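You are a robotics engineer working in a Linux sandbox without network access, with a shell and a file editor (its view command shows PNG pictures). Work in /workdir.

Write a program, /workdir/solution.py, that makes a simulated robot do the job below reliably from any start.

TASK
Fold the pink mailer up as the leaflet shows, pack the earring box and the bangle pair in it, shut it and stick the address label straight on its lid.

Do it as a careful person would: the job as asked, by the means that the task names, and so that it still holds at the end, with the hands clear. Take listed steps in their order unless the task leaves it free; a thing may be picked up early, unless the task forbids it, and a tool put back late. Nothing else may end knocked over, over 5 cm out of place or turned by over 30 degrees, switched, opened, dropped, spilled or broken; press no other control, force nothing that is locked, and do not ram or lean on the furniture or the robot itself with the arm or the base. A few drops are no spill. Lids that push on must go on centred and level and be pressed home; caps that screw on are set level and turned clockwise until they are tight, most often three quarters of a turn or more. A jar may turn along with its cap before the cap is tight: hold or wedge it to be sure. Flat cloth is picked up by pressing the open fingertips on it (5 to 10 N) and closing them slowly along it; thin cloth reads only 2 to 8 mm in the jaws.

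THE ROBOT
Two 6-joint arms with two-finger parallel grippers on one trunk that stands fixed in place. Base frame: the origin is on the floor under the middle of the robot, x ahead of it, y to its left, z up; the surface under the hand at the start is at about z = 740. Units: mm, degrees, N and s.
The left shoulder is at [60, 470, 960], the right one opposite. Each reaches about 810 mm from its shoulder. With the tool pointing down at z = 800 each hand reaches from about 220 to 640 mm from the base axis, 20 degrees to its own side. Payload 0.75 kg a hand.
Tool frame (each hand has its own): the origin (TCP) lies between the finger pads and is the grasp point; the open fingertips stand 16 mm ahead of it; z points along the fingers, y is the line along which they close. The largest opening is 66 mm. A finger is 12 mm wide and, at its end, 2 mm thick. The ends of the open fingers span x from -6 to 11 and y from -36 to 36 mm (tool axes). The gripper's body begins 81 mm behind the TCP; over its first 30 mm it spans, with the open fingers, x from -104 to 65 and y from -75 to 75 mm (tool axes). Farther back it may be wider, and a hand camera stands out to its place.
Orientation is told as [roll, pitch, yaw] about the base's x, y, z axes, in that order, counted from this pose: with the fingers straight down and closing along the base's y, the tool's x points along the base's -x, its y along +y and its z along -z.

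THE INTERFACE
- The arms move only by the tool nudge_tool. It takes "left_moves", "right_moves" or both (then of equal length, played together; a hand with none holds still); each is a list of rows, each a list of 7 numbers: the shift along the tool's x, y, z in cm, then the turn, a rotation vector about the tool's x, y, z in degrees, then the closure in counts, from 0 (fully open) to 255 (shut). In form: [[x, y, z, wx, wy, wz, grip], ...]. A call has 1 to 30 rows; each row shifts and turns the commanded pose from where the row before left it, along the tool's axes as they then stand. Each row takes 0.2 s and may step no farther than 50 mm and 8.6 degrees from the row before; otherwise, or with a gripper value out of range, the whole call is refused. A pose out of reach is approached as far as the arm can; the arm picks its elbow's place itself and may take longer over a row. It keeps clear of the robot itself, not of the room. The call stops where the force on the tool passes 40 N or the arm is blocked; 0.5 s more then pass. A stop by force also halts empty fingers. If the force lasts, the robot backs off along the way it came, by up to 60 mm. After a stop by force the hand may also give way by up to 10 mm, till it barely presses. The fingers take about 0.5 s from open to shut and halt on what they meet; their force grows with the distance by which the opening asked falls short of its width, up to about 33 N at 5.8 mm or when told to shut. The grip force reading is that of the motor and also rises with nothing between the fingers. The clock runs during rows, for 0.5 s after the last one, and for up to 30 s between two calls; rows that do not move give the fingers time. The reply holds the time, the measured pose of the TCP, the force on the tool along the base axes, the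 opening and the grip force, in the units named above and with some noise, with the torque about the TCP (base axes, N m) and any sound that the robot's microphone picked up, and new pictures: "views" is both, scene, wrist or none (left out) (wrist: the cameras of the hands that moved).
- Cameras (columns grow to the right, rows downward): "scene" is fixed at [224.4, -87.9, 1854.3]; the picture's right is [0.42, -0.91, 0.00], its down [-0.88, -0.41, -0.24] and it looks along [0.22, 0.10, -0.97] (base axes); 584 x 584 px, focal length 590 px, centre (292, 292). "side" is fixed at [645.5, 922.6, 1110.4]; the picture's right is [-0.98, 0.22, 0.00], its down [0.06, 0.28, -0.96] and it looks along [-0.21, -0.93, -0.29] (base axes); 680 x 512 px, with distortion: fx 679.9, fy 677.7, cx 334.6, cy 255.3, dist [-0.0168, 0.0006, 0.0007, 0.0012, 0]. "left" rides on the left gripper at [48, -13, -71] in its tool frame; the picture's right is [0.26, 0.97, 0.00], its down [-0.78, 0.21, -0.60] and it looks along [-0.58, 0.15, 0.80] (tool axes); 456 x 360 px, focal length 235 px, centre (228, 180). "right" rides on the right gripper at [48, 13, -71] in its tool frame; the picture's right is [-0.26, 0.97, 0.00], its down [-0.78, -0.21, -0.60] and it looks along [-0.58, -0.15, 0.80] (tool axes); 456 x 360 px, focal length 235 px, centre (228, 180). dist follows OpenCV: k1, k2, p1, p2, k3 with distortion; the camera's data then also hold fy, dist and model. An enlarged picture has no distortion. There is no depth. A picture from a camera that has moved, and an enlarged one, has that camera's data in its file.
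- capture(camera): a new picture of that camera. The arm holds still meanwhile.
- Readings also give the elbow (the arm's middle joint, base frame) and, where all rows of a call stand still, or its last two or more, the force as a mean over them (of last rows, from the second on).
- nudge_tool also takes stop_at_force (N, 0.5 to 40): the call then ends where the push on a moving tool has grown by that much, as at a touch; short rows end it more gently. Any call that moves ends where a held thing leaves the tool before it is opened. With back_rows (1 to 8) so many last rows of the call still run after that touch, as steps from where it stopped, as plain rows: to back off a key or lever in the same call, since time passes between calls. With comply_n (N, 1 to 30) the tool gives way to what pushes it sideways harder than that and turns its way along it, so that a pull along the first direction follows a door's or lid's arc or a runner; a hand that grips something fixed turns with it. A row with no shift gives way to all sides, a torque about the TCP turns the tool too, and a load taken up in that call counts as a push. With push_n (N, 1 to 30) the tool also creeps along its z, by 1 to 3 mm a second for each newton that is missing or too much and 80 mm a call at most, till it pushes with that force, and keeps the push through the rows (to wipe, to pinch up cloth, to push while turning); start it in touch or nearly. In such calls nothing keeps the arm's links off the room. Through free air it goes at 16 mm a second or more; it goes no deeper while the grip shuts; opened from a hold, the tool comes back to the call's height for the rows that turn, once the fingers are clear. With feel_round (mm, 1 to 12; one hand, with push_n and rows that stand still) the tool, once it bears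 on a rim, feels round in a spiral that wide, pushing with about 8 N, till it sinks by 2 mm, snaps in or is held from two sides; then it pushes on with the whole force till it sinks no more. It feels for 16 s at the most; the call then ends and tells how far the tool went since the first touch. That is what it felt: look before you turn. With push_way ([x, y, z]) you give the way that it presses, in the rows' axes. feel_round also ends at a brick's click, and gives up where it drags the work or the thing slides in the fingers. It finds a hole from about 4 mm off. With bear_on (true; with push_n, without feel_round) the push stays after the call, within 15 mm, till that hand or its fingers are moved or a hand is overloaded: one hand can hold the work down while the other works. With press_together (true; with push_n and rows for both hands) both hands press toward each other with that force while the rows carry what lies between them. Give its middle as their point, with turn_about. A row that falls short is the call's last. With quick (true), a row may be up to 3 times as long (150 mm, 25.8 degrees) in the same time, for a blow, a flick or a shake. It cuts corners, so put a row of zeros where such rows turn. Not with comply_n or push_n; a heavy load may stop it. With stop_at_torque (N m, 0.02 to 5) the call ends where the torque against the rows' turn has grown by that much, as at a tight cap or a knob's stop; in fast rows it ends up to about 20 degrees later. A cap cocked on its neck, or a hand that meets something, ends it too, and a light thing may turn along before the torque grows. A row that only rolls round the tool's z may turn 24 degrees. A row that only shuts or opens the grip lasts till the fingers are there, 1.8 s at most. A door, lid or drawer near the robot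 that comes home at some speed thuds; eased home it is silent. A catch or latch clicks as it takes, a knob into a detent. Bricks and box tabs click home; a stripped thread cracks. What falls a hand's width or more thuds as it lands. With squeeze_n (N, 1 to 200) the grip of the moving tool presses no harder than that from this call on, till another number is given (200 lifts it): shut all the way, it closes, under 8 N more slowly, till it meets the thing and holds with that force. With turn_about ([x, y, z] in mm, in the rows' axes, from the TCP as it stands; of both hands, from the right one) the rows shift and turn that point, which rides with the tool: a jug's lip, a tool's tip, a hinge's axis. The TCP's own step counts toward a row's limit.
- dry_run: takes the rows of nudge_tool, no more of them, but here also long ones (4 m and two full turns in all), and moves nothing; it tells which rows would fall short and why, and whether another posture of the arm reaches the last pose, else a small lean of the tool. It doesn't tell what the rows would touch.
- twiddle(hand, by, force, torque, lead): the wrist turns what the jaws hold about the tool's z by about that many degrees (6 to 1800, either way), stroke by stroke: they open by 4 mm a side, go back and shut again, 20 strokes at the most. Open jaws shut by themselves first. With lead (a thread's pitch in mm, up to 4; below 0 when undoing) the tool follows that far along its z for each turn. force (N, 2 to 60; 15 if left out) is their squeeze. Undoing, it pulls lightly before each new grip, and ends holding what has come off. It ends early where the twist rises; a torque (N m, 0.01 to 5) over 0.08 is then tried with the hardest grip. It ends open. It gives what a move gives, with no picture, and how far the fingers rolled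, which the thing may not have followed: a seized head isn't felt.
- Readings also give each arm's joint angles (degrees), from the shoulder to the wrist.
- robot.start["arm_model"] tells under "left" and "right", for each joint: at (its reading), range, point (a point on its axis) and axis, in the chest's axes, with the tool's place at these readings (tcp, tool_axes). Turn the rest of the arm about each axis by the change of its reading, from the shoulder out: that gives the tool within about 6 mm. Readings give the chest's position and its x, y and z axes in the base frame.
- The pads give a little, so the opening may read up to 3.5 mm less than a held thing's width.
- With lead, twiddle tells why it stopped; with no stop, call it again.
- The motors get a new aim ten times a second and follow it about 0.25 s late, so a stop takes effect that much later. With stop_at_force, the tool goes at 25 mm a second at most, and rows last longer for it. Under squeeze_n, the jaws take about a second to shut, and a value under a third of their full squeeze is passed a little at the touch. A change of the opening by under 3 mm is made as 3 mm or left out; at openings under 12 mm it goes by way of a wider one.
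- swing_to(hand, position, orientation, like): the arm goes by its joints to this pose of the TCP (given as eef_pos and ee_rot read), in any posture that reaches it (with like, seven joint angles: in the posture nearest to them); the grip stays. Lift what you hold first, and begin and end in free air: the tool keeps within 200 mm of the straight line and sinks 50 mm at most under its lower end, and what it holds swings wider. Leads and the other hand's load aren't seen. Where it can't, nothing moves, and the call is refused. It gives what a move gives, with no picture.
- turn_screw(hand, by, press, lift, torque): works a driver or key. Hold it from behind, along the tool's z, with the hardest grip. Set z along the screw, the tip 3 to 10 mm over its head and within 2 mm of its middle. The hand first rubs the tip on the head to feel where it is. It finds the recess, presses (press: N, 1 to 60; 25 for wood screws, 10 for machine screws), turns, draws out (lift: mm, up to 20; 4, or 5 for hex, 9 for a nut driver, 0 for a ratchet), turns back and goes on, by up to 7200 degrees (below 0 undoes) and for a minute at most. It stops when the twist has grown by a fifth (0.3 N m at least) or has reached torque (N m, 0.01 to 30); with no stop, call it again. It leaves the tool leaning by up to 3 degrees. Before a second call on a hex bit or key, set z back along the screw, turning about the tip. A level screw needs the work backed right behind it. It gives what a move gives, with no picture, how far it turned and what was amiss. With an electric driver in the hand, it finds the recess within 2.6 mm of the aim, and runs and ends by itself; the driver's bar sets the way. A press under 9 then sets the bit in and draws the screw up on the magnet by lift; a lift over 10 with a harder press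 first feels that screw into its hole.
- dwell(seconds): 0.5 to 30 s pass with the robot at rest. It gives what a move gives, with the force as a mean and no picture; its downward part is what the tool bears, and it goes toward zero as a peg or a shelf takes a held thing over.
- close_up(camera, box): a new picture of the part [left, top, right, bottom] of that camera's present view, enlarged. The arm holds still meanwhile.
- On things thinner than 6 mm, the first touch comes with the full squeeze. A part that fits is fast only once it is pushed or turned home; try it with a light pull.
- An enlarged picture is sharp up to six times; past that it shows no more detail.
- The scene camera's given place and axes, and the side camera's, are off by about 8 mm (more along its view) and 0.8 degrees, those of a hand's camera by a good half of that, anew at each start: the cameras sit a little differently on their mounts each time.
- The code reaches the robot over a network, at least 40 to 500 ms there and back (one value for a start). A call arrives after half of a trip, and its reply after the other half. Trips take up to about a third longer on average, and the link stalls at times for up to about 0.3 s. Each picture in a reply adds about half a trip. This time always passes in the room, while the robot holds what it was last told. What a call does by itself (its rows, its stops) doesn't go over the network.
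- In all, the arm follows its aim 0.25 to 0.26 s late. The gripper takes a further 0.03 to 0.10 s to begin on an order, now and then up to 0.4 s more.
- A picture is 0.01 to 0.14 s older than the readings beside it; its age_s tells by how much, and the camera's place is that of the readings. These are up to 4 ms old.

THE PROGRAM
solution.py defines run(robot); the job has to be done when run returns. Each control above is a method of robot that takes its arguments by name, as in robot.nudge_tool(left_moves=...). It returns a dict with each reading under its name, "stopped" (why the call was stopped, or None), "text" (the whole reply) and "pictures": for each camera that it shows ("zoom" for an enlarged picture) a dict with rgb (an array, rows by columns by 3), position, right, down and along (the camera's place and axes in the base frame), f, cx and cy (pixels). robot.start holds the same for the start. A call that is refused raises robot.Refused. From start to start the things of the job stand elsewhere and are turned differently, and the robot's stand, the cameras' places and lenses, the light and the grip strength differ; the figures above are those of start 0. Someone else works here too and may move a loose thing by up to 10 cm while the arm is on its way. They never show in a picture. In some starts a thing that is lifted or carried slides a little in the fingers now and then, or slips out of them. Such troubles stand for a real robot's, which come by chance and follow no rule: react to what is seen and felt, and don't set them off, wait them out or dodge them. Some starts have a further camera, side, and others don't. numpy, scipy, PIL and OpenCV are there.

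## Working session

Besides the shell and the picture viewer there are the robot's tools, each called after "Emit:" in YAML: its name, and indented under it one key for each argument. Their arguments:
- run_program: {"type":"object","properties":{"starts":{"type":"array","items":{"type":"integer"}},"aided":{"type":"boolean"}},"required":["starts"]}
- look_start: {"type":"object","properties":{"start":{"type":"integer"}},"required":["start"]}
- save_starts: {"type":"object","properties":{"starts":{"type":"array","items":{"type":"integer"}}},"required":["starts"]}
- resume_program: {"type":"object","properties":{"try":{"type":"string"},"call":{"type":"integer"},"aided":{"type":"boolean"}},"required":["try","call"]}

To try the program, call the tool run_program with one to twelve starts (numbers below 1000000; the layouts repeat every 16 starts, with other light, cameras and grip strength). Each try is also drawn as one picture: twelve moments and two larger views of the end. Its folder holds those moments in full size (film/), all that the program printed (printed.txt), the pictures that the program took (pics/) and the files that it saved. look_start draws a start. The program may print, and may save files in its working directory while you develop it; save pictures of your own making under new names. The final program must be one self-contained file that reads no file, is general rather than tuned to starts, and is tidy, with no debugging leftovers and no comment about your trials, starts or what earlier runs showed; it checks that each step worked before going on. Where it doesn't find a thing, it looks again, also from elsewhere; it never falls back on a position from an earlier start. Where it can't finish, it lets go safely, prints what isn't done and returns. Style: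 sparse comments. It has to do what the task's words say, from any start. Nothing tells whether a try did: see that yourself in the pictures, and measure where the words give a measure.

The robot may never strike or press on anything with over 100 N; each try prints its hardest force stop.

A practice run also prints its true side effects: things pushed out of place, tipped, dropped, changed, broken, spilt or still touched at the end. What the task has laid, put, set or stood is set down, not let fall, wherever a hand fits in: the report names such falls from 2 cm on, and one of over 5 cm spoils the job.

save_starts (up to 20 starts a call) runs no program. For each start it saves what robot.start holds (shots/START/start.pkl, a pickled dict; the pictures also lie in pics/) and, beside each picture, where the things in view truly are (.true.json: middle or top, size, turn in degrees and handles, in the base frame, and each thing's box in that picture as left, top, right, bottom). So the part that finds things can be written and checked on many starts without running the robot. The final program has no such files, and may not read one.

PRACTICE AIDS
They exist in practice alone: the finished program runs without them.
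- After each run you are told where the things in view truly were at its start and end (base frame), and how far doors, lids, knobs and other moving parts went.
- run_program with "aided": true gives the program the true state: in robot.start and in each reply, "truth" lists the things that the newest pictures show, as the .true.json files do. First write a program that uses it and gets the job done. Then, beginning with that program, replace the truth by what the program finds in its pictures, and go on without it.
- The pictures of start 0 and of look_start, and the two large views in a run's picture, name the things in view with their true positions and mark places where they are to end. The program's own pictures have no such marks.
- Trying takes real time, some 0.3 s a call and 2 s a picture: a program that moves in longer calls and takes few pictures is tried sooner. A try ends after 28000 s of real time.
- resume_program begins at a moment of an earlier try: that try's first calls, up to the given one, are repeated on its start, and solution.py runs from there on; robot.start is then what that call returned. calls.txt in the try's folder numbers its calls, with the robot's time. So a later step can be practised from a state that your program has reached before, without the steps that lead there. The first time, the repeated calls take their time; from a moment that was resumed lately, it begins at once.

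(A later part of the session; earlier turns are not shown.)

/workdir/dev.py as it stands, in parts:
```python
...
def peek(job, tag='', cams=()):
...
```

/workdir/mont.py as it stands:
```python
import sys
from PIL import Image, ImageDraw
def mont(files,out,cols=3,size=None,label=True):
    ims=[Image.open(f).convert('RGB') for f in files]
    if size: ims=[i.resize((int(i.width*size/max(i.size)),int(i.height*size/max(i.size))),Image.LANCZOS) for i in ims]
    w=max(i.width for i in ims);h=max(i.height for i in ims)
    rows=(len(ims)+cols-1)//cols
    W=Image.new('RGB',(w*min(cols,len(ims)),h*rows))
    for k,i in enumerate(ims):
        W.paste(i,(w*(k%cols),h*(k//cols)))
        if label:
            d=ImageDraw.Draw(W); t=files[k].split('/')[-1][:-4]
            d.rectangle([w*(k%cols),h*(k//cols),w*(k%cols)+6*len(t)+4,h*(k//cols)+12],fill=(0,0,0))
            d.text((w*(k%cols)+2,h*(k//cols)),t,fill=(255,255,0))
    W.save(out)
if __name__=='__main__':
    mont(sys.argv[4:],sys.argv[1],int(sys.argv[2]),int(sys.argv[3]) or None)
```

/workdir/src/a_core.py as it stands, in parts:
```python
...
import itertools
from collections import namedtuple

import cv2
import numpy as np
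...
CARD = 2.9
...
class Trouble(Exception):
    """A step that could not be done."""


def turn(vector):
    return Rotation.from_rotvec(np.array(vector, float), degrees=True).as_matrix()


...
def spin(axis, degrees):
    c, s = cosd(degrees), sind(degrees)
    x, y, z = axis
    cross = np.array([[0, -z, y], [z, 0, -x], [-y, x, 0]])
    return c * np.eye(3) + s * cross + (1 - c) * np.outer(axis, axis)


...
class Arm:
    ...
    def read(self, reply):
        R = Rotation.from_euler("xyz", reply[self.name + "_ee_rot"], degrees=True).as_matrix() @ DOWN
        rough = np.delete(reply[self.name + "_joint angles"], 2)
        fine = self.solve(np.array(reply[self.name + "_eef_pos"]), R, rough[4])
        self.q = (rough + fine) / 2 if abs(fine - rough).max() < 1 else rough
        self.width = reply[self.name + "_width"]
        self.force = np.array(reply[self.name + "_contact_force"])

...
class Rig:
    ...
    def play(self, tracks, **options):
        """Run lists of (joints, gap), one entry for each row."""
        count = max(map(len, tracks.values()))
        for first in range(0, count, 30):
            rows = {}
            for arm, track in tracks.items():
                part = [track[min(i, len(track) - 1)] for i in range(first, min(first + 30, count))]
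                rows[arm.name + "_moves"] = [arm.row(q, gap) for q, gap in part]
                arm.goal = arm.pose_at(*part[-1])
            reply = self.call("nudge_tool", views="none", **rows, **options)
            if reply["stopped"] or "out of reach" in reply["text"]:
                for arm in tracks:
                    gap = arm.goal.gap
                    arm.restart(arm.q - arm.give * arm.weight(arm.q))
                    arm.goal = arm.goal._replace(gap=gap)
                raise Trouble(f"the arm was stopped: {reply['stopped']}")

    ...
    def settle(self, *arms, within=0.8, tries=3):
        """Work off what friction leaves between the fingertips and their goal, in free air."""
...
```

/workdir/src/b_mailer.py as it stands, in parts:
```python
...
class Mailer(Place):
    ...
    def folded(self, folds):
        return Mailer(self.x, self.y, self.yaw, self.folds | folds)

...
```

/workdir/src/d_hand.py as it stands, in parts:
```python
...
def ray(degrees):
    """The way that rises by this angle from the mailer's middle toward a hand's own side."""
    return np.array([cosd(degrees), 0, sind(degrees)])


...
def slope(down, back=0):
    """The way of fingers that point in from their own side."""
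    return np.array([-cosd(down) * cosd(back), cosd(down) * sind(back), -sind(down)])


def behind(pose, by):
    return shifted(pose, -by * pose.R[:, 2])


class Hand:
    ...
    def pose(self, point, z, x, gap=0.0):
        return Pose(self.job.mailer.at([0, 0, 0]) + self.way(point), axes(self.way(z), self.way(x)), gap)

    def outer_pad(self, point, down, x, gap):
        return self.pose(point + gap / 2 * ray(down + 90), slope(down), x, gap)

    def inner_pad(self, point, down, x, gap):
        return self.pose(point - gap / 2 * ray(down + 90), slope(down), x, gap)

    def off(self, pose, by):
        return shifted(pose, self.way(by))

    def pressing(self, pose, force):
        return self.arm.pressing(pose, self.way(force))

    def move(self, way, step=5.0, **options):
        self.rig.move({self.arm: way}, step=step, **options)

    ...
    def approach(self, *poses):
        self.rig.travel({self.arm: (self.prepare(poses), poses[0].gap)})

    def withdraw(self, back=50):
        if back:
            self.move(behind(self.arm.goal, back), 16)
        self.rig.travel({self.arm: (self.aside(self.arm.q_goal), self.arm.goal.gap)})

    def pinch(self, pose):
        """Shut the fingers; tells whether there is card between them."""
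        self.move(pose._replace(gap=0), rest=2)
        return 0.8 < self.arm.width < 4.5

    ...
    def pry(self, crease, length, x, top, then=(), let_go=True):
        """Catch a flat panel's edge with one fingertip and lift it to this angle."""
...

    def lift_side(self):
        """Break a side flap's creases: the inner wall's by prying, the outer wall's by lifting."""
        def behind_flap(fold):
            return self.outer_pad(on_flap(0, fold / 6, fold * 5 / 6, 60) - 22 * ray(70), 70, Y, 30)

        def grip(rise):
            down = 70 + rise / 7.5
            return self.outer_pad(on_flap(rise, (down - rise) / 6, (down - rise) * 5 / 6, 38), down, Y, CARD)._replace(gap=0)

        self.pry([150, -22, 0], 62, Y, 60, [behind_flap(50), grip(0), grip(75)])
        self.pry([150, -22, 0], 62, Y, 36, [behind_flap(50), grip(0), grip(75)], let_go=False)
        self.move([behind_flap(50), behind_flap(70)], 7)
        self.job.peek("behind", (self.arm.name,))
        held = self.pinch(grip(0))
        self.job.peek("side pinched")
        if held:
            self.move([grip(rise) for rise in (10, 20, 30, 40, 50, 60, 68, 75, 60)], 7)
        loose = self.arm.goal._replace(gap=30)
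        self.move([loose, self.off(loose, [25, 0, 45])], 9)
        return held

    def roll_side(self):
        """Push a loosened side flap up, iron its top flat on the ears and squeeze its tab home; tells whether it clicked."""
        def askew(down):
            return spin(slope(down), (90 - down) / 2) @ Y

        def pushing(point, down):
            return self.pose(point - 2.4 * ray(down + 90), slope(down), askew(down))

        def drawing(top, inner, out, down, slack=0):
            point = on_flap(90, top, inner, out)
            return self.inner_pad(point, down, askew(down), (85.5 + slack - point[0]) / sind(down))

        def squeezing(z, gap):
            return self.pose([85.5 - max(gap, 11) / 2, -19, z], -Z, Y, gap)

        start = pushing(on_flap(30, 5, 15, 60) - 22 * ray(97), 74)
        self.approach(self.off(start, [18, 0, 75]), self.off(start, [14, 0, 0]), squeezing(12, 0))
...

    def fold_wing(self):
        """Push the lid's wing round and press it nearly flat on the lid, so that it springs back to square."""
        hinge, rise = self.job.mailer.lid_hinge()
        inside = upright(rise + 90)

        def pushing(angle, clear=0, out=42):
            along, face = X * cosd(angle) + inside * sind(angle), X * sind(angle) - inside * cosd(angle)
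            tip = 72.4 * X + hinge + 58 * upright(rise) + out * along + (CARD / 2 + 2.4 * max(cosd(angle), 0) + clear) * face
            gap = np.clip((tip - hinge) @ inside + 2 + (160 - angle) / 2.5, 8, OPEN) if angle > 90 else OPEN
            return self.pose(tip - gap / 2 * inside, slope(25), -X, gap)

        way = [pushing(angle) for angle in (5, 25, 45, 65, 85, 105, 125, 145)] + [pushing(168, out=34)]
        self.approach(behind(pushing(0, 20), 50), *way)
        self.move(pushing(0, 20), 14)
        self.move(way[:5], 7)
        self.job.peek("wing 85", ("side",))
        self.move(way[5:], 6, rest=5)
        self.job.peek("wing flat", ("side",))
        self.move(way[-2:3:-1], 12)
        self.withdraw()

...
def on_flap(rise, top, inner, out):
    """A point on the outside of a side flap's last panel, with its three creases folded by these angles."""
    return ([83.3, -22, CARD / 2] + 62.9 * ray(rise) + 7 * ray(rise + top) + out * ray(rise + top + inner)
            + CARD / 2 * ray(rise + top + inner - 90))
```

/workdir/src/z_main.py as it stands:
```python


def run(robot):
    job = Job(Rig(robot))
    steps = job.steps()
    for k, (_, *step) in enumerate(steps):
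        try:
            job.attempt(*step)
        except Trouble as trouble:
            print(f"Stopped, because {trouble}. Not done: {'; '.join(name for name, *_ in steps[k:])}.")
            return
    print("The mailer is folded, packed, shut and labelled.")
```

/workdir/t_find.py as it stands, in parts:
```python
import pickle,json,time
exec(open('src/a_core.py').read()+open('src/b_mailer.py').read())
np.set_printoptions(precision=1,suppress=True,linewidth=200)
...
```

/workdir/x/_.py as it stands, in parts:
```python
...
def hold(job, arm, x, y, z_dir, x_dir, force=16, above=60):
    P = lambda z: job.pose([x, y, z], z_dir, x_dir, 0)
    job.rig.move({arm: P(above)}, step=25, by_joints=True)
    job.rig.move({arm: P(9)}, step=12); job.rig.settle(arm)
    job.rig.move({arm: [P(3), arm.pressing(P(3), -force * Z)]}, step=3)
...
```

```bash
cd /workdir && cat build.py x/e49.py x/full.py nt.sh lg.py; ls src x; cat src/dev*.py 2>/dev/null | head -150
```

```text
"""build.py EXPERIMENT.py [RUN_DIR STATE] | build.py final"""
import sys,glob,base64,zlib
src=''.join(open(f).read() for f in sorted(glob.glob('src/[a-y]_*.py')))
if sys.argv[1]=='final':
    out=src+open('src/z_main.py').read()
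else:
    st=''
    if len(sys.argv)>2:
        st=base64.b64encode(zlib.compress(open(f'runs/{sys.argv[2]}/state_{sys.argv[3]}.pkl','rb').read())).decode()
        print([l.strip() for l in open(f'runs/{sys.argv[2]}/states.txt') if l.split()[0]==sys.argv[3]])
    out=src+'\nCHECK=1\n'+open('dev.py').read()+f'\nSTATE="{st}"\n'+open(sys.argv[1]).read()
compile(out,'solution.py','exec')
open('solution.py','w').write(out)
def experiment(job):
    H=job.left
    job.fold_ears(H); job.mark('earsl')
    print(H.lift_side()); job.mailer=job.mailer.folded({('outer',-1):35,('top',-1):5,('inner',-1):20}); job.mark('liftedl')
    print(H.roll_side())
    job.peek('end',('scene',))
PEEK[0]=False
FIRST,LAST=0,99
def experiment(job):
    for k,(name,*step) in enumerate(job.steps()):
        if FIRST<=k<=LAST:
            note('==',k,name,LOG[-1]['reply'].get('t') if LOG else ''); job.mark(f's{k}'); job.attempt(*step)
#!/bin/bash
# nt.sh RUN [from-call [to-call]]
awk -v a=${2:-0} -v b=${3:-99999} '{ if ($1 ~ /^[0-9]+$/) n=$1; if (n>=a && n<=b) print }' runs/$1/notes.txt | grep -v -E '^ *(File|~|\^)|^[0-9]+ sight' | sed -E 's/\["(right|left) joints allow[^"]*"\]//; s/np.float64//; s/array//g; s/ (Lbe|Lfe|Rbe|Rfe|Lo|Ro|F)=(89|90|91)//g; s/ (Li|Ri)=(9[6-9]|100)//g; s/ (Lt|Rt)=8[0-4]//g' | cut -c1-${W:-200}
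"""lg.py RUN STATE from to : the calls in the mailer's axes"""
from off import *
run,st,a,b=sys.argv[1],sys.argv[2],int(sys.argv[3]),int(sys.argv[4])
m=state(run,st).mailer
if len(sys.argv)>5: m=Mailer(*map(float,sys.argv[5:8]))
for e in log(run):
    if a<=e['n']<=b and 'args' in e:
        out=[]
        for arm in ('left','right'):
            if arm+'_moves' in e['args'] or e['args'].get('hand')==arm:
                h,g=Pose(*e['here'][arm]),Pose(*e['goal'][arm])
                out.append(f"{arm[0]} n={len(e['args'].get(arm+'_moves',[]))} {m.own(h.p)} miss {(h.p-g.p)@m.R} rot {turn_of(h.R@g.R.T)@m.R} w {h.gap} F {np.round(np.array(e['reply'][arm+'_contact_force'])@m.R).astype(int)}")
        tf=true_folds(e) if e['cams'] else {}
        print(e['n'],e['name'][:5],' | '.join(out).replace('[ ','[').replace('  ',' ').replace('  ',' '),' '.join(f'{nm(k)}={v:.0f}' for k,v in tf.items() if abs(v)>1))
src:
a_core.py
b_mailer.py
c_things.py
d_hand.py
e_job.py
z_main.py

x:
_.py
e1.py
e10.py
e11.py
e12.py
e13.py
e14.py
e15.py
e16.py
e17.py
e18.py
e19.py
e2.py
e20.py
e21.py
e22.py
e23.py
e24.py
e25.py
e26.py
e27.py
e28.py
e29.py
e3.py
e30.py
e4.py
e48.py
e49.py
e5.py
e6.py
e7.py
e8.py
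e9.py
full.py
h.py
```

```bash
cd /workdir && cat dev.py; python3 lg.py 049_start0 liftedl 202 219; python3 mont.py a.png 3 456 runs/049_start0/pics/250_left.png runs/049_start0/pics/254_left.png runs/049_start0/pics/256_left.png runs/049_start0/pics/258_left.png runs/049_start0/pics/260_left.png runs/049_start0/pics/262_left.png
```

```text
# ================= development layer
import re, pickle, io, base64, zlib, sys, traceback, time
np.set_printoptions(precision=1, suppress=True, linewidth=200)
LOG = []
NCALL = [0]
TRUTH = {}
SEEN = {}
_call = Rig.call


def _logged(self, name, **k):
    NCALL[0] += 1
    try:
        r = _call(self, name, **k)
    except Exception as e:
        LOG.append(dict(n=NCALL[0], name=name, refused=str(e)))
        raise
    e = dict(n=NCALL[0], name=name, args=k, reply={a: b for a, b in r.items() if a != 'pictures'},
             here={a.name: tuple(a.here) for a in self.arms}, goal={a.name: tuple(a.goal) for a in self.arms},
             q={a.name: a.q.copy() for a in self.arms}, qc={a.name: a.solve(*a.aim, a.q[4]) for a in self.arms}, cams={})
    for c, pic in (r.get('pictures') or {}).items():
        cam = Camera.of(pic)
        if c in ('left', 'right'):
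            cam = getattr(self, c).camera(pic)
        elif c == 'scene' or k.get('camera') == 'scene':
            cam = cam._replace(R=self.scene.R, p=self.scene.p)
        e['cams'][c] = tuple(cam._replace(rgb=None))
    tr = r.get('truth')
    if tr and r.get('pictures'):
        for t in (tr['things'] if isinstance(tr, dict) else tr):
            TRUTH[t['name']] = dict(t, n=NCALL[0])
    LOG.append(e)
    snd = [l for l in r.get('text', '').split('\n') if re.search('sound|click|thud|hear|stopp', l, re.I)]
    if snd:
        note('  SOUND', snd)
    return r


Rig.call = _logged
SHORT = {'front wall': 'F', 'back wall': 'B', 'lid': 'lid', 'tuck flap': 'tuck'}
for _s in ('left', 'right'):
    for _a, _b in [('outer wall', 'o'), ('wall top', 't'), ('inner wall', 'i'), ('front ear', 'fe'), ('back ear', 'be'), ('lid wing', 'w')]:
        SHORT[f'{_s} {_a}'] = _s[0].upper() + _b


def note(*a):
    with open('notes.txt', 'a') as f:
        print(f'{NCALL[0]}', ' '.join(' '.join(map(str, a)).replace('[ ', '[').split(' ')).replace('  ', ' ').replace('  ', ' '), file=f)


def arms_note(job, tag=''):
    out = []
    for a in job.rig.arms:
        if job.mailer is not None and norm(job.mailer.own(a.here.p)) < 530 and norm(a.here.p - SEEN.get(a.name, 0)) + abs(a.width - SEEN.get(a.name + 'w', 0)) > 0.7:
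            SEEN[a.name], SEEN[a.name + 'w'] = a.here.p, a.width
            out.append(f'{a.name[0].upper()} {job.mailer.own(a.here.p)} miss {a.miss @ job.mailer.R} w {a.width} F {np.round(a.force @ job.mailer.R).astype(int)}')
    snd = [l for l in LOG[-1].get('reply', {}).get('text', '').split('\n') if l and not l.startswith(('left_', 'right_', 'chest', 't:')) and 'joints allow' not in l] if LOG else ''
    note(tag, ' | '.join(out), snd or '')


def peek(job, tag='', cams=()):
    n0 = NCALL[0]
    arms_note(job, tag)
    if not cams or not PEEK[0]:
        return
    for c in cams:
        if isinstance(c, str) and c == 'side' and job.side_pic is None:
            c = 'scene'
        if isinstance(c, str) and c == 'side':
            cam = Camera.of(job.side_pic)
            px = cam.project(job.mailer.at([0, 20, 50]))
            h = 170 * cam.f / norm(cam.p - job.mailer.at([0, 0, 0]))
            x0, y0 = np.clip(px[0] - 1.2 * h, 0, 680 - 2.4 * h), np.clip(px[1] - .9 * h, 0, 512 - 1.8 * h)
            job.rig.call('close_up', camera='side', box=[int(x0), int(y0), int(x0 + 2.4 * h), int(y0 + 1.8 * h)])
        elif isinstance(c, Place):
            job.rig.overview(c.at([[-70, -70, 0], [70, 70, 0], [70, -70, 0], [-70, 70, 0]]))
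            if job.side_pic is not None:
                cam = Camera.of(job.side_pic); px = cam.project(c.p); h = max(70 * cam.f / norm(cam.p - c.p), 45)
                x0, y0 = np.clip(px[0] - 1.2 * h, 0, 680 - 2.4 * h), np.clip(px[1] - .9 * h, 0, 512 - 1.8 * h)
                job.rig.call('close_up', camera='side', box=[int(x0), int(y0), int(x0 + 2.4 * h), int(y0 + 1.8 * h)])
        elif not isinstance(c, str):
            job.rig.overview(job.mailer.at(c))
        elif c == 'scene':
            job.rig.overview(job.mailer.at([[-220, -120, 0], [220, -120, 0], [-150, 200, 0], [150, 200, 0]]))
        else:
            job.rig.call('capture', camera=c)
    truth_note(job, n0)


PEEK = [True]


def seen(job, m, spans, share):
    old, job.mailer = job.mailer, m
    truth_note(job, NCALL[0] - 3, f'look {m.x:.0f} {m.y:.0f} {m.yaw:.1f} s={share:.2f} ' + ' '.join(f'{nm(k)}={m.folds[k]:.0f}' for k in spans or ()))
    job.mailer = old


def nm(k): return {'front':'F','back':'B'}.get(k,k) if isinstance(k,str) else ('R' if k[1]>0 else 'L')+''.join(w[0] for w in k[0].split())


def truth_note(job, n0, head='  '):
    if not TRUTH:
        return head.strip() and note(head)
    s = ' '.join(f"{SHORT.get(k[12:], k[12:])}={v['now']:.0f}" for k, v in sorted(TRUTH.items()) if v['n'] > n0 and 'now' in v and abs(v['now']) >= 1)
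    m = TRUTH.get('pink mailer')
    l = TRUTH.get('address label')
    if l and l['n'] > n0 and job.mailer.folds['lid'] > 45:
        s += f" LABEL {l['centre']} {job.mailer.own(l['centre'])} yaw {l['yaw']} tilt {l.get('tilt')} z {l.get('foot_top_z')} size {l['size']}"
    note(head, 'T:', s, '|', m and m['n'] > n0 and f"{job.mailer.own(m['centre'])} {wrap(m['yaw'] - job.mailer.yaw):.0f} {m.get('tilt')}")


class _P(pickle.Pickler):
    def persistent_id(self, o):
        if isinstance(o, type) and globals().get(o.__name__) is o and o.__module__ == Job.__module__:
            return 'c:' + o.__name__
        if o is ROBOT[0]:
            return 'robot'
        if isinstance(o, np.ndarray) and o.ndim == 3 and o.dtype == np.uint8 and o.size > 1e5:
            return 'img:%d,%d,%d' % o.shape


class _U(pickle.Unpickler):
    def persistent_load(self, i):
        if i == 'robot':
            return ROBOT[0]
        if i.startswith('img:'):
            return np.zeros([int(v) for v in i[4:].split(',')], np.uint8)
        return globals()[i[2:]]


ROBOT = [None]


def checkpoint(job, name):
    b = io.BytesIO()
    job.rig.heard = ''
    _P(b).dump((NCALL[0], job))
    open(f'state_{name}.pkl', 'wb').write(b.getvalue())
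    open('states.txt', 'a').write(f'{name} {NCALL[0]}\n')


Job.peek, Job.seen, Job.mark = peek, seen, checkpoint


def run(robot):
    ROBOT[0] = robot
    try:
        if STATE:
            NCALL[0], job = _U(io.BytesIO(zlib.decompress(base64.b64decode(STATE)))).load()
        else:
            job = Job(Rig(robot))
            job.side_pic = robot.start['pictures'].get('side')
        try:
            experiment(job)
        finally:
            checkpoint(job, 'end')
    except Exception:
        note(traceback.format_exc())
        print(traceback.format_exc()[-600:])
    finally:
        pickle.dump(LOG, open('log.pkl', 'wb'))


def _hexa(a, b, step=9):
    """surface points of the solid between two rectangles (x0,x1,y0,y1,z)"""
    a, b = np.array(a, float), np.array(b, float); out = []
    n = int(abs(a[4] - b[4]) / step) + 2
    for k, t in enumerate(np.linspace(0, 1, n)):
        x0, x1, y0, y1, z = a + t * (b - a)
        xs, ys = np.linspace(x0, x1, int(abs(x1 - x0) / step) + 2), np.linspace(y0, y1, int(abs(y1 - y0) / step) + 2)
        out += [(x, y, z) for i, x in enumerate(xs) for j, y in enumerate(ys) if k in (0, n - 1) or i in (0, len(xs) - 1) or j in (0, len(ys) - 1)]
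    return np.array(out)


_FINGER = np.vstack([_hexa((-1.5, 8.5, 0, 2.4, 16), (-28, 22, 4.5, 27, -43), 5), _hexa((-28, 22, 4.5, 27, -43), (-20, 20, 5, 27, -81))])
_BODY = {s: dict(rail=_hexa((-38, 38, -75, 75, -81), (-38, 38, -75, 75, -112)), body=_hexa((-35, 35, -40, 40, -112), (-30, 30, -30, 30, -225), 14),
                 d405=np.vstack([_hexa((-108, -66, -22, 22, -81), (-116, -70, -22, 22, -130)), _hexa((-66, -30, -15, 15, -105), (-66, -30, -15, 15, -150))]),
                 cam=_hexa((42, 65, -13 * s - 12, -13 * s + 12, -64), (42, 65, -13 * s - 12, -13 * s + 12, -92))) for s in (1, -1)}


def hand_parts(arm, pose):
    f = _FINGER + [0, pose.gap / 2, 0]
    parts = dict(_BODY[arm.side], fingers=np.vstack([f, f * [1, -1, 1]]))
    return {k: (v - TIP) @ pose.R.T + pose.p for k, v in parts.items()}


def clearance(job, poses):
    from scipy.spatial import cKDTree
    P = {a: hand_parts(a, p) for a, p in poses.items()}
    out = {}
    for a, parts in P.items():
        body = np.vstack([v for k, v in parts.items() if k != 'fingers'])
        out['table ' + a.name] = body[:, 2].min() - TABLE
        out['plate ' + a.name] = np.maximum(body[:, 0] - 178, body[:, 2] - 834).min()
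    A, B = [np.vstack(list(p.values())) for p in P.values()]
    out['hands'] = cKDTree(A).query(B)[0].min()
    return out


_play = Rig.play


def _checked(self, tracks, **k):
    worst = {}
    n = max(map(len, tracks.values()))
    for i in list(range(0, n, 3)) + [n - 1]:
        poses = {a: a.pose_at(*tracks[a][min(i, len(tracks[a]) - 1)]) if a in tracks and norm(a.miss) < 5 else a.here for a in self.arms}
        for key, v in clearance(None, poses).items():
            worst[key] = min(worst.get(key, 1e9), v)
    bad = {k: round(v) for k, v in worst.items() if v < (20 if k == 'hands' else 8)}
    if bad:
        note('  TIGHT', bad)
    return _play(self, tracks, **k)


if 'CHECK' in globals():
    Rig.play = _checked
202 nudge l n=8 [-151. -21.8 144.5] miss [-0.2 0.2 0.2] rot [-0.3 -0.3 0.5] w 30.0 F [3 3 -1] 
203 nudge l n=2 [-205.2 -19.9 134.1] miss [1. 2.1 -0.4] rot [-0.1 -0.2 0.1] w 0.0 F [2 2 0] 
204 nudge l n=6 [-202.1 -22.2 60.2] miss [0.1 -0.2 0.8] rot [-0.2 -0.3 0.5] w 0.0 F [0 0 1] 
205 nudge l n=21 [-76.3 -21.2 84.8] miss [-1.8 3.6 0.8] rot [-0.1 -0.2 0.5] w 0.0 F [-3 -2 0] 
206 nudge l n=13 [-72.7 -24.6 43.5] miss [2.5 2.2 4. ] rot [0.3 -0.8 0.3] w 35.7 F [-2 -2 3] 
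207 captu  Lfe=94 Lt=12 Li=121 Lo=86 F=90 Lbe=91 Rfe=-18 Lw=1 B=86 Rbe=-10
208 nudge l n=16 [-66.7 -22.2 34.5] miss [0.3 -0.2 1. ] rot [-0.1 -0.1 0.2] w 37.2 F [-4 -2 4] 
209 nudge l n=6 [-69.6 -20.1 28.5] miss [1.4 -1.1 2.5] rot [-0.1 -0.5 0. ] w 27.6 F [-6 -4 4] 
210 captu  Lfe=90 Li=139 Lo=90 Lt=13 F=90 Lbe=90 Rfe=-18 B=86 Lw=1 Rbe=-10
211 nudge l n=16 [-79.2 -17.3 7.8] miss [3.8 3.9 6.4] rot [0.6 -1.1 -0.2] w 9.0 F [2 1 7] 
212 captu  Lfe=90 Lo=90 Li=119 Lt=60 Lbe=90 F=90 Rfe=-18 B=86 Lw=1 Rbe=-10
213 nudge l n=7 [-73.6 -20.1 25.4] miss [1.9 -1.1 -0.6] rot [0. -0.4 -0.3] w 20.4 F [0 0 -1] 
214 captu  Lfe=90 Li=121 Lo=90 Lt=43 F=90 Lbe=90 Rfe=-18 B=86 Lw=1 Rbe=-10
215 nudge l n=15 [-78.4 -16.5 13.2] miss [4.6 4.7 11.8] rot [0.8 -1.3 0.1] w 8.7 F [-2 0 13] 
216 captu  Lfe=90 Lo=90 Li=119 Lt=61 Lbe=90 F=90 Rfe=-18 B=86 Lw=1 Rbe=-10
217 nudge l n=7 [-73.2 -19.8 25.7] miss [2.3 -0.8 -0.3] rot [-0.2 -0.2 -0.1] w 20.4 F [1 0 -3] 
218 captu  Lfe=90 Li=120 Lo=90 Lt=44 F=90 Lbe=90 Rfe=-18 B=86 Lw=1 Rbe=-10
219 nudge l n=15 [-77.6 -18. 16.9] miss [5.4 3.2 15.5] rot [0.7 -1.3 -0.1] w 12.3 F [2 1 1] 
```

View /workdir/a.png

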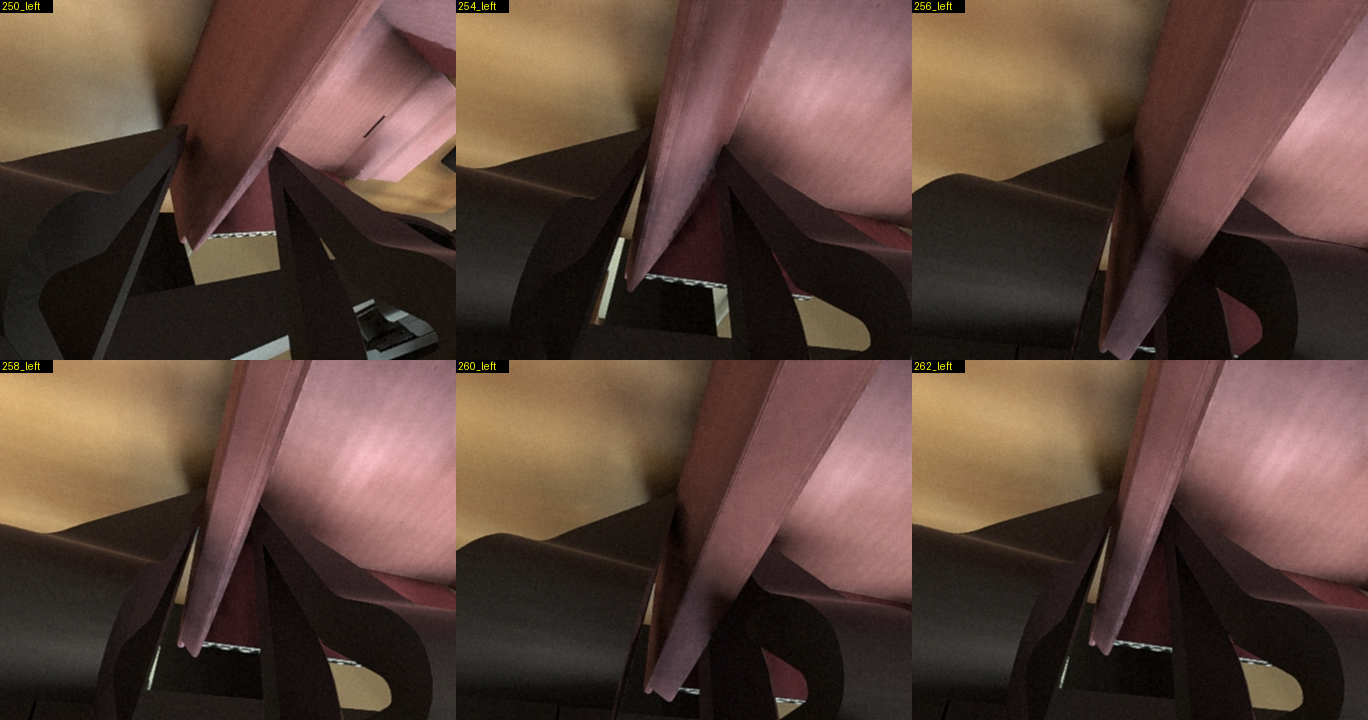

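```bash
cd /workdir && grep -H -A1 -E "ironed|^[0-9]+ low|behind|side pinched|pried" runs/04[0-8]*/notes.txt runs/03[0-9]*/notes.txt | sed -E 's/runs\///; s/\/notes.txt//; s/ (Lbe|Lfe|Rbe|Rfe|F)=(89|90|91)//g; s/\["(right|left) joints allow[^"]*"\]//' | grep -A1 -E "ironed|low " | cut -c1-170 | head -70
```

```text
045_start4:412 low L [20.3 18.6 84.6] miss [2.3 -1.4 -0.4] w 0.0 F [0 0 2] | R [35.7 -23. 82.8] miss [1. 0.1 -0.2] w 0.0 F [2 -1 3] 
045_start4-415  truth: B=91 Li=99 Lw=94 Lt=80 lid=92 Ri=98 Rw=94 Ro=90 Rt=81 tuck=88 LABEL [363.0, 13.0, 816.0] [17.7 -2.8 76. ] yaw -90.0 tilt 15 z [808.0, 824.0] size [
--
047_start0:200 ironed L [-73.2 -24.3 41.7] miss [2.4 2.1 1.9] w 34.5 F [-2 -1 2] | R [35.5 -49.8 43.7] miss [-7.8 0.9 11.6] w 2.1 F [-1 0 13] 
047_start0:202 low L [-69.2 -18.3 11.5] miss [0.3 0.7 0.5] w 32.1 F [-1 -1 1] 
047_start0-203 squeezed L [-80.2 -20.7 9.3] miss [-0.2 -1.7 -3.7] w 8.1 F [5 1 -1] 
--
047_start3:220 ironed L [-69.8 -24.8 46.6] miss [5.7 1.8 6.9] w 36.8 F [-1 -1 6] | R [36.6 -53.9 45.1] miss [-6.2 5.3 12.4] w 2.3 F [-2 0 13] 
047_start3:222 low L [-67.7 -18.9 12.4] miss [1.8 0.1 1.4] w 31.9 F [-2 -3 2] 
047_start3-223 squeezed L [-78.3 -17.9 14.7] miss [1.7 1.1 1.7] w 8.2 F [6 2 -2] 
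--
047_start3:317 ironed L [-39. -48.5 44.7] miss [3.1 8.5 11.2] w 2.7 F [-3 0 16] | R [70.5 -22.1 47.1] miss [-4.8 4.9 8.3] w 35.7 F [1 0 6] 
047_start3:319 low L [-38.5 -48.1 45. ] miss [3.5 8.9 11.4] w 2.5 F [-4 -1 16] | R [64.5 -16.5 16.8] miss [-5. 2.5 5.8] w 31.3 F [1 0 3] 
047_start3-320 squeezed R [74.9 -16.2 18.5] miss [-5.1 2.8 5.5] w 8.4 F [-5 2 1] 
--
033_start4:174 low L [-72.9 -16.1 17. ] miss [-2.4 2.9 4. ] w 29.1 F [-5 -3 4] | R [32.6 -50.2 41.4] miss [-6.3 5.3 11.3] w 2.1 F [1 0 14] 
033_start4-175  truth: B=84 Li=132 Lw=1 Lo=90 Lt=23 Rbe=-13 Rfe=-17 | [-8.6 -4.7 1. ] 3 0
--
033_start4:237 low L [-33.2 -51.8 43.3] miss [5.8 10.4 14.6] w 2.3 F [-2 -2 18] | R [64.1 -19. 44.4] miss [-6.4 0. 31.4] w 34.1 F [17 -12 31] 
033_start4-238  truth: Lbe=83 Lfe=85 Li=72 Lo=40 Lt=26 Rbe=92 Rfe=106 Ri=111 Ro=91 Rt=22 | [-7.7 -0.6 1. ] 2 0
--
034_start4:176 low L [-72.7 -17.4 22.2] miss [-2.2 1.6 2.2] w 29.4 F [-4 -3 4] 
034_start4-177  truth: B=84 Li=128 Lw=1 Lo=90 Lt=25 Rbe=-13 Rfe=-17 | [-8.6 -4.7 1. ] 3 0
--
035_start4:183 low L [-72. -16.5 12.9] miss [-2.5 2.5 0.9] w 31.2 F [-5 -3 2] 
035_start4-184  truth: B=87 Li=134 Lw=-1 Lo=90 Lt=22 Rbe=-13 Rfe=-17 | [-8.6 -4.7 1. ] 3 0
--
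037_start4:185 low L [-71.1 -16.3 16.2] miss [-1.6 2.7 4.2] w 32.8 F [-4 -2 5] 
037_start4-186  truth: B=84 Li=61 Lw=1 Lo=90 Lt=92 Rbe=-13 Rfe=-17 | [-8.6 -4.7 1. ] 3 0
--
039_start4:275 ironed R [74.1 -23.3 44.9] miss [-1.5 3.2 5.6] w 34.8 F [2 -1 4] 
039_start4-276  truth: Li=99 Lo=90 Lt=80 Rbe=96 Rfe=96 Ri=37 Ro=90 Rt=98 | [-6.3 -3.9 1. ] 2 0
039_start4:278 low L [-33.4 -53.9 47. ] miss [7.6 5.5 14.3] w 2.6 F [1 0 15] | R [68.6 -17.5 16.2] miss [-0.9 1.5 5.2] w 31.2 F [5 -1 5] 
039_start4-279  truth: B=90 Li=99 Lo=90 Lt=80 Ri=59 Ro=89 Rt=98 | [-6.4 -2.9 1. ] 2 0
```

```bash
cd /workdir && diff <(sed -n '/def lift_side/,/def fold_wing/p' runs/047_start3/solution.py) <(sed -n '/def lift_side/,/def fold_wing/p' src/d_hand.py); W=170 ./nt.sh 048_start0 | tail -42
```

```text
10,12c10,13
<         self.pry([150, -22, 0], 62, Y, 60, [self.off(behind_flap(24), [14, 0, 45]), grip(0), grip(75)])
<         self.move([self.off(behind_flap(24), [14, 0, 45]), self.off(behind_flap(24), [10, 0, 2])], 12)
<         self.move([behind_flap(fold) for fold in (24, 40, 55, 70)], 7)
---
>         self.pry([150, -22, 0], 62, Y, 60, [behind_flap(50), grip(0), grip(75)])
>         self.pry([150, -22, 0], 62, Y, 36, [behind_flap(50), grip(0), grip(75)], let_go=False)
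>         self.move([behind_flap(50), behind_flap(70)], 7)
>         self.job.peek("behind", (self.arm.name,))
46c47
<         self.move([drawing(90, 56, 38, 82), squeezing(26, 29), squeezing(11, 32)], 6)
---
>         self.move([drawing(90, 56, 38, 82), squeezing(26, 29)], 6)
49,50c50,51
<         for force in (12, 16, 18, 18, 20, 20):
<             self.move(squeezing(13, 0), 3, rest=3)
---
>         for gap in (8.5, 7, 9.5, 5, 8, 0):
>             self.move([squeezing(10, gap), self.pressing(squeezing(7, gap), -4 * Z)], 2.6, rest=4)
52,55d52
<             if "click" not in self.rig.heard:
<                 self.move(self.pressing(squeezing(10, 0), -force * Z), 3, rest=2)
<             self.move([squeezing(12, 0), squeezing(13, 14)], 4, rest=2)
<             self.job.peek("eased", (self.arm.name,))
57a55,56
>             self.move([squeezing(9, 20), squeezing(26, 20)], 5)
>             self.job.peek("eased", (self.arm.name,))
147 look 363 -22 -91.5 s=0.59 B=85 T: Lbe=-13 Rw=-1 | [-1.3 0.6 1. ] 1 0
155 look 363 -22 -91.4 s=0.67 B=84 Lbe=-13 Lfe=-12 T: B=84 Lfe=-12 Rbe=-10 Rfe=-19 Rw=-1 | [-1.4 0.7 2. ] 0 0
158 a=5 L [-109.8 56.5 31.2] miss [-2. 4.4 0.9] w 0.0 F [2 3 -2] | R [34. -52.4 46.2] miss [-8.5 5. 14.1] w 2.4 F [0 1 13] 
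160  T: B=91 Lbe=11 Lfe=-12 Rfe=-18 | [-1.4 0.7 2. ] 0 0
161 a=22 L [-108.7 44.9 31.3] miss [-2. 2.6 0.4] w 0.0 F [1 3 -3] 
163  T: B=96 Lbe=22 Lfe=-12 Rfe=-18 | [-1.4 0.7 2. ] 0 0
164 a=39 L [-110.6 44.1 33.9] miss [-7.7 10.4 2.2] w 0.0 F [0 5 -2] 
166  T: B=96 Lbe=24 Lfe=-12 Rfe=-18 | [-1.4 0.7 3. ] 0 2
167 a=57 L [-112.4 44. 34. ] miss [-15. 18.2 2.6] w 0.0 F [-4 6 0] 
169  T: B=96 Lbe=25 Lfe=-12 Rfe=-18 | [-1.4 -0.3 3. ] 0 2
170 a=74 L [-112.4 44.5 31.9] miss [-23.2 24.6 1.3] w 0.0 F [-10 5 1] | R [34.4 -52. 46.7] miss [-8.1 5.3 14.6] w 2.4 F [3 0 16] 
172  T: B=96 Lbe=27 Lfe=-12 Rfe=-18 | [-0.4 -0.3 2. ] 0 0
173 a=91 L [-81.6 19.3 27.3] miss [-2.8 2.4 -0. ] w 0.0 F [-3 -1 0] | R [35.3 -52.1 46.3] miss [-7.2 5.2 14.1] w 2.4 F [1 0 13] 
175  T: B=86 Lbe=92 Lfe=-12 Rbe=-10 Rfe=-18 | [0.6 -0.2 2. ] 0 0
176 a=108 L [-71.5 19.5 21.5] miss [-3. 0.9 -1.6] w 0.0 F [-3 -2 2] 
178  T: B=82 Lbe=105 Lfe=-12 Rbe=-10 Rfe=-18 | [0.6 -0.2 2. ] 0 0
```

```bash
cd /workdir && cp -r src src_bak_049 && python3 - <<'EOF'
p='src/d_hand.py'; s=open(p).read()
a=s.index('    def lift_side(self):'); b=s.index('    def fold_wing(self):')
new='''    def lift_side(self):
        """Break a side flap's three creases; tells whether it was gripped."""
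        def behind_flap(fold):
            return self.outer_pad(on_flap(0, fold / 6, fold * 5 / 6, 60) - 22 * ray(70), 70, Y, 30)

        def by_end(rise):
            down = 70 + rise / 7.5
            return self.outer_pad(on_flap(rise, (down - rise) / 6, (down - rise) * 5 / 6, 38), down, Y, CARD)._replace(gap=0)

        def by_top(rise, down, gap=0):
            return self.outer_pad(on_flap(rise, down - rise, 0, -4.5), down, Y, CARD)._replace(gap=gap)

        ahead = [behind_flap(50), by_end(0), by_top(70, 78), by_top(6, 102)]
        self.pry([150, -22, 0], 62, Y, 60, ahead)
        self.pry([150, -22, 0], 62, Y, 36, ahead, let_go=False)
        self.move([behind_flap(50), behind_flap(70)], 7)
        held = self.pinch(by_end(0))
        self.job.peek("side pinched", (self.arm.name,))
        if held:
            self.move([by_end(rise) for rise in (10, 20, 30, 40, 50, 60, 68, 75)], 7)
            self.job.peek("raised", (self.arm.name,))
            self.move([by_end(75)._replace(gap=16), by_top(75, 80, 16)], 6)
            self.rig.settle(self.arm)
            self.job.peek("slid", (self.arm.name,))
            held = self.pinch(by_top(75, 80))
            self.job.peek("deep", (self.arm.name,))
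        if held:
            self.move([by_top(60, 86), by_top(45, 92), by_top(25, 98), by_top(6, 102)], 6, rest=10)
            self.job.peek("top over", (self.arm.name, "side"))
            self.move([by_top(25, 100), by_top(45, 100)], 8)
            self.job.peek("back", (self.arm.name,))
        loose = self.arm.goal._replace(gap=24)
        self.move([loose, behind(loose, 75)], 9)
        self.job.peek("free", (self.arm.name, "side"))
        return held

'''+s[s.index('    def roll_side(self):'):b]
open(p,'w').write(s[:a]+new+s[b:])
EOF
cat > x/e50.py <<'EOF'
def experiment(job):
    H=job.left
    print(H.lift_side()); job.mailer=job.mailer.folded({('outer',-1):35,('top',-1):50,('inner',-1):10}); job.mark('liftedl')
EOF
python3 build.py x/e50.py 049_start0 earsl
```

```text
['earsl 179']
```

Emit:
resume_program:
  try: "049_start0"
  call: 179
  aided: true

```text
start 0: the program ran to its end; ended at 489 s after 37 calls; force stops 0; side effects: mailer front is still touched; picture: runs/050_start0/film.png
truly, at the start (base frame, mm): pink mailer middle [354.0, 76.0, 741.0], turned -108.0 degrees; earring box middle [540.0, 393.0, 760.0], turned 6.0 degrees; pink mailer inside top [357.0, 74.0, 743.0], turned -108.0 degrees; bangle pair middle [540.0, 288.0, 761.0], turned 0.0 degrees; address label middle [378.0, -346.0, 815.0], turned -68.0 degrees; pink mailer right wall top middle [307.0, -67.0, 741.0], turned to -0.0 degrees (shut 90.0, open 0.0); pink mailer right inner wall middle [296.0, -99.0, 741.0], turned to -0.0 degrees (shut 90.0, open 0.0); pink mailer right outer wall middle [318.0, -34.0, 741.0], turned to -0.0 degrees (shut 90.0, open 0.0); pink mailer right front ear middle [244.0, 4.0, 741.0], turned to -0.0 degrees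 (shut 90.0, open 0.0); pink mailer right back ear middle [399.0, -47.0, 741.0], turned to 0.0 degrees (shut 90.0, open 0.0); pink mailer front wall middle [275.0, 101.0, 741.0], turned to 0.0 degrees (shut 90.0, open 0.0); pink mailer back wall middle [433.0, 50.0, 741.0], turned to -0.0 degrees (shut 90.0, open 0.0); pink mailer right lid wing middle [480.0, -66.0, 741.0], turned to 0.0 degrees (shut 90.0, open 0.0); pink mailer lid middle [510.0, 24.0, 741.0], turned to -0.0 degrees (shut 90.0, open 0.0); pink mailer left inner wall middle [411.0, 250.0, 741.0], turned to -0.0 degrees (shut 90.0, open 0.0); pink mailer left wall top middle [400.0, 218.0, 741.0], turned to -0.0 degrees (shut 90.0, open 0.0)
truly, at the end (base frame, mm): pink mailer middle [361.0, -22.0, 742.0], turned -91.0 degrees; earring box middle [540.0, 393.0, 760.0], turned 6.0 degrees; pink mailer inside top [365.0, -22.0, 743.0], turned -91.0 degrees; bangle pair middle [540.0, 288.0, 761.0], turned 0.0 degrees; address label middle [378.0, -346.0, 815.0], turned -68.0 degrees; pink mailer front wall middle [310.0, -21.0, 773.0], turned to 90.1 degrees (shut 90.0, open 0.0); pink mailer right front ear middle [301.0, -122.0, 772.0], turned to -18.4 degrees (shut 90.0, open 0.0); pink mailer left inner wall middle [364.0, 115.0, 809.0], turned to 18.9 degrees (shut 90.0, open 0.0); pink mailer left lid wing middle [421.0, 73.0, 854.0], turned to 1.4 degrees (shut 90.0, open 0.0); pink mailer right outer wall middle [360.0, -137.0, 742.0], turned to 0.7 degrees (shut 90.0, open 0.0); pink mailer left wall top middle [364.0, 118.0, 775.0], turned to 48.6 degrees (shut 90.0, open 0.0); pink mailer left front ear middle [334.0, 56.0, 772.0], turned to 97.3 degrees (shut 90.0, open 0.0); pink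 mailer back wall middle [415.0, -22.0, 773.0], turned to 85.8 degrees (shut 90.0, open 0.0); pink mailer left back ear middle [394.0, 55.0, 773.0], turned to 96.1 degrees (shut 90.0, open 0.0); pink mailer left outer wall middle [363.0, 90.0, 757.0], turned to 28.6 degrees (shut 90.0, open 0.0); pink mailer right back ear middle [417.0, -125.0, 771.0], turned to -10.2 degrees (shut 90.0, open 0.0)
truly, parts that move: pink mailer right wall top turns from 90 (shut) to 0 (open) degrees: -0 at the start, -0.1 to -0 on the way, -0.1 at the end; pink mailer right inner wall turns from 90 (shut) to 0 (open) degrees: -0 at the start, -0 to 0.2 on the way, 0.2 at the end; pink mailer right outer wall turns from 90 (shut) to 0 (open) degrees: -0 at the start, -0 to 3 on the way, 0.7 at the end; pink mailer right front ear turns from 90 (shut) to 0 (open) degrees: -0 at the start, -18.6 to -0 on the way, -18.4 at the end; pink mailer right back ear turns from 90 (shut) to 0 (open) degrees: 0 at the start, -10.3 to 0 on the way, -10.2 at the end; pink mailer front wall turns from 90 (shut) to 0 (open) degrees: 0 at the start, 0 to 90.2 on the way, 90.1 at the end; pink mailer back wall turns from 90 (shut) to 0 (open) degrees: -0 at the start, -0 to 92.7 on the way, 85.8 at the end; pink mailer right lid wing turns from 90 (shut) to 0 (open) degrees: 0 at the start, -1 to 0 on the way, -0.9 at the end
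True
```

```bash
cd /workdir; ./nt.sh 050_start0 | sed 's/ Rbe=-10//; s/ Rfe=-18//'; ls runs/050_start0/pics | grep png
```

```text
188 pried L [-143.4 -27.1 63. ] miss [-0.2 0.4 2. ] w 66.0 F [-2 -1 0] | R [34.3 -52.1 46.3] miss [-7.7 5.1 14.2] w 2.4 F [1 1 14] 
189  T: B=86 Lbe=96 Lfe=97 Li=41 Lw=1 Lo=10 Lt=10 | [0. 0.9 2. ] 0 0
190 released L [-190.9 -21.8 54.8] miss [1.2 0.2 -0.3] w 66.0 F [3 1 -1] 
191  T: B=86 Lfe=97 Li=19 lid=1 | [0. 0.9 2. ] 0 0
195 pried L [-160.5 -24.9 46.6] miss [-1.5 1.2 -0.8] w 66.0 F [-1 1 -2] 
196  T: B=86 Lbe=96 Lfe=97 Li=28 Lw=1 Lo=8 Lt=5 | [0. 0.9 2. ] 0 0
198 side pinched L [-159.2 -23.8 39.9] miss [6.9 -1.8 1.4] w 1.8 F [7 2 0] 
199  T: B=86 Lbe=96 Lfe=97 Li=43 Lw=1 Lo=13 Lt=11 | [-0.9 -0.1 1. ] 0 0
200 raised L [-110.4 -23.6 100.6] miss [-2.5 -1.6 -5.8] w 1.8 F [-3 -2 -3] | R [32.8 -53.3 48.3] miss [-9.1 3.9 16.1] w 2.4 F [1 0 16] 
201  T: B=86 Lbe=96 Lfe=97 Li=9 Lw=1 Lo=70 Lt=-2 Ro=3 | [-4.9 -1.2 6. ] 0 3
205 slid L [-100.8 -22.2 64.1] miss [-0.8 -0.2 -0.6] w 15.9 F [0 2 -3] | R [33.5 -53.8 45.8] miss [-8.4 3.5 13.6] w 2.4 F [0 0 13] 
206  T: B=86 Lbe=96 Lfe=97 Li=20 Lw=1 Lo=69 Lt=2 | [-1.9 -1.2 1. ] 0 0
207 deep L [-100.6 -22. 64.9] miss [-0.6 -0. 0.2] w 2.4 F [1 1 -1] 
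208  T: B=86 Lbe=96 Lfe=97 Li=9 Lw=1 Lo=75 | [-1.9 -1.2 2. ] 0 0
209 top over L [-144.8 -22.1 13.6] miss [0.5 -0.1 3.1] w 2.1 F [-5 -3 3] 
211  T: B=86 Lbe=96 Lfe=97 Li=10 Lw=1 Lo=8 Lt=88 | [-0.9 -2.1 2. ] 0 0
212 back L [-126.7 -21.8 49.6] miss [0.7 0.2 1.2] w 2.1 F [0 1 1] 
213  T: B=86 Lbe=96 Lfe=97 Li=8 Lw=1 Lo=46 Lt=50 | [-0.9 -2.1 2. ] 0 0
214 free L [-111.7 -24.1 124. ] miss [2.6 -2.1 1.8] w 24.3 F [0 1 -2] 
216  T: B=86 Lbe=96 Lfe=97 Li=19 Lw=1 Lo=29 Lt=49 | [-0.9 -2.1 2. ] 0 0
232_left.png
234_left.png
239_left.png
242_left.png
245_left.png
250_left.png
252_left.png
254_left.png
255_zoom.png
257_left.png
259_left.png
260_zoom.png
```

```bash
cd /workdir && python3 - <<'EOF'
p='src/d_hand.py'; s=open(p).read()
a=s.index('    def roll_side(self):'); b=s.index('    def fold_wing(self):')
new='''    def roll_side(self):
        """Draw a loosened side flap over the ears and squeeze its tab home; tells whether it clicked."""
        def drawing(rise, top, inner, out, down, gap):
            return self.inner_pad(on_flap(rise, top, inner, out), down, spin(slope(down), (90 - down) / 2) @ Y, gap)

        def squeezing(z, gap):
            return self.pose([85.5 - max(gap, 11) / 2, -19, z], -Z, Y, gap)

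        start = self.off(drawing(30, 50, 18, 20, 58, 40), [22, 0, 0])
        self.approach(self.off(start, [10, 0, 75]), start, squeezing(12, 0))
        self.move(start, 14)
        self.move([drawing(30, 50, 18, 20, 58, 40), drawing(50, 54, 22, 18, 58, 44), drawing(70, 60, 25, 16, 58, 52),
                   drawing(85, 70, 28, 16, 58, 58)], 7)
        self.job.peek("drawn", (self.arm.name,))
        self.move([self.pressing(drawing(90, 85, 30, 18, 60, 46), 3 * ray(240)),
                   self.pressing(drawing(90, 95, 30, 22, 66, 34), 4 * ray(260))], 5)
        self.job.peek("ironed", (self.arm.name,))
        self.move([drawing(90, 90, 45, 38, 75, 37), drawing(90, 90, 56, 38, 82, 41), squeezing(26, 29)], 6)
        self.job.peek("low", (self.arm.name,))
        self.rig.heard = ""
        for gap in (7, 8.5, 5, 9.5, 0):
            with suppress(Slip):
                self.move([squeezing(12, gap), self.pressing(squeezing(9, gap), -4 * Z)], 2.6, rest=4)
            self.job.peek("squeezed", (self.arm.name,))
            if "click" in self.rig.heard:
                break
            self.move([squeezing(11, 20), squeezing(26, 20)], 5)
            self.job.peek("eased", (self.arm.name,))
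        self.move([squeezing(13, 11)._replace(gap=26), squeezing(95, 11)._replace(gap=26)], 12)
        self.withdraw(0)
        return "click" in self.rig.heard

'''
s=s[:a]+new+s[b:]
s=s.replace('''            return self.outer_pad(on_flap(rise, (down - rise) / 6, (down - rise) * 5 / 6, 38), down, Y, CARD)._replace(gap=0)''','''            return self.outer_pad(on_flap(rise, (down - rise) / 6, (down - rise) * 5 / 6, 28), down, Y, CARD)._replace(gap=0)''')
s=s.replace("by_end(0), by_top","by_end(11), by_top").replace("self.pinch(by_end(0))","self.pinch(by_end(11))").replace("for rise in (10, 20, 30, 40, 50, 60, 68, 75)], 7)\n            self.job.peek(\"raised\"","for rise in (20, 30, 40, 50, 60, 68, 75)], 7)\n            self.job.peek(\"raised\"")
open(p,'w').write(s)
p='src/a_core.py'; s=open(p).read()
s=s.replace("from collections import namedtuple\n","from collections import namedtuple\nfrom contextlib import suppress\n")
s=s.replace('''    """A step that could not be done."""
''','''    """A step that could not be done."""


class Slip(Trouble):
    """A move that ended because the fingers lost their hold."""
''')
s=s.replace('''                raise Trouble(f"the arm was stopped: {reply['stopped']}")''','''                raise (Slip if "left the tool" in reply["text"] else Trouble)(f"the arm was stopped: {reply['stopped']}")''')
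open(p,'w').write(s)
EOF
python3 - <<'EOF'
import sys; sys.path.insert(0,'/workdir')
from off import *
def f(*a): return on_flap(*a)
for a,down,gap in [((30,50,18,20),58,40),((50,54,22,18),58,44),((70,60,25,16),58,52),((85,70,28,16),58,58),((90,85,30,18),60,46),((90,95,30,22),66,34),((90,90,45,38),75,37),((90,90,56,38),82,41)]:
    p=f(*a); print(a,p.round(1),(p-gap*ray(down+90)).round(1))
EOF
```

```text
(30, 50, 18, 20) [137.6 -22.   59.8] [171.6 -22.   38.6]
(50, 54, 22, 18) [112.6 -22.   71.8] [149.9 -22.   48.5]
(70, 60, 25, 16) [ 86.4 -22.   74. ] [130.5 -22.   46.4]
(85, 70, 28, 16) [ 66.4 -22.   67.7] [115.6 -22.   36.9]
(90, 85, 30, 18) [ 59.4 -22.   58.7] [ 99.2 -22.   35.7]
(90, 95, 30, 22) [ 57.5 -22.   52.3] [ 88.5 -22.   38.5]
(90, 90, 45, 38) [ 48.4 -22.   38.5] [ 84.1 -22.   28.9]
(90, 90, 56, 38) [ 53.8 -22.   33.7] [ 94.4 -22.   28. ]
```

```bash
cd /workdir && python3 - <<'EOF'
p='src/d_hand.py'; s=open(p).read()
s=s.replace("drawing(90, 90, 45, 38, 75, 37), drawing(90, 90, 56, 38, 82, 41)","drawing(90, 90, 45, 38, 75, 39), drawing(90, 90, 56, 38, 82, 32)")
open(p,'w').write(s)
EOF
cat > x/e51.py <<'EOF'
def experiment(job):
    H=job.left
    print(H.roll_side())
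    job.peek('end',('scene',))
EOF
python3 build.py x/e51.py 050_start0 liftedl
```

```text
['liftedl 216']
```

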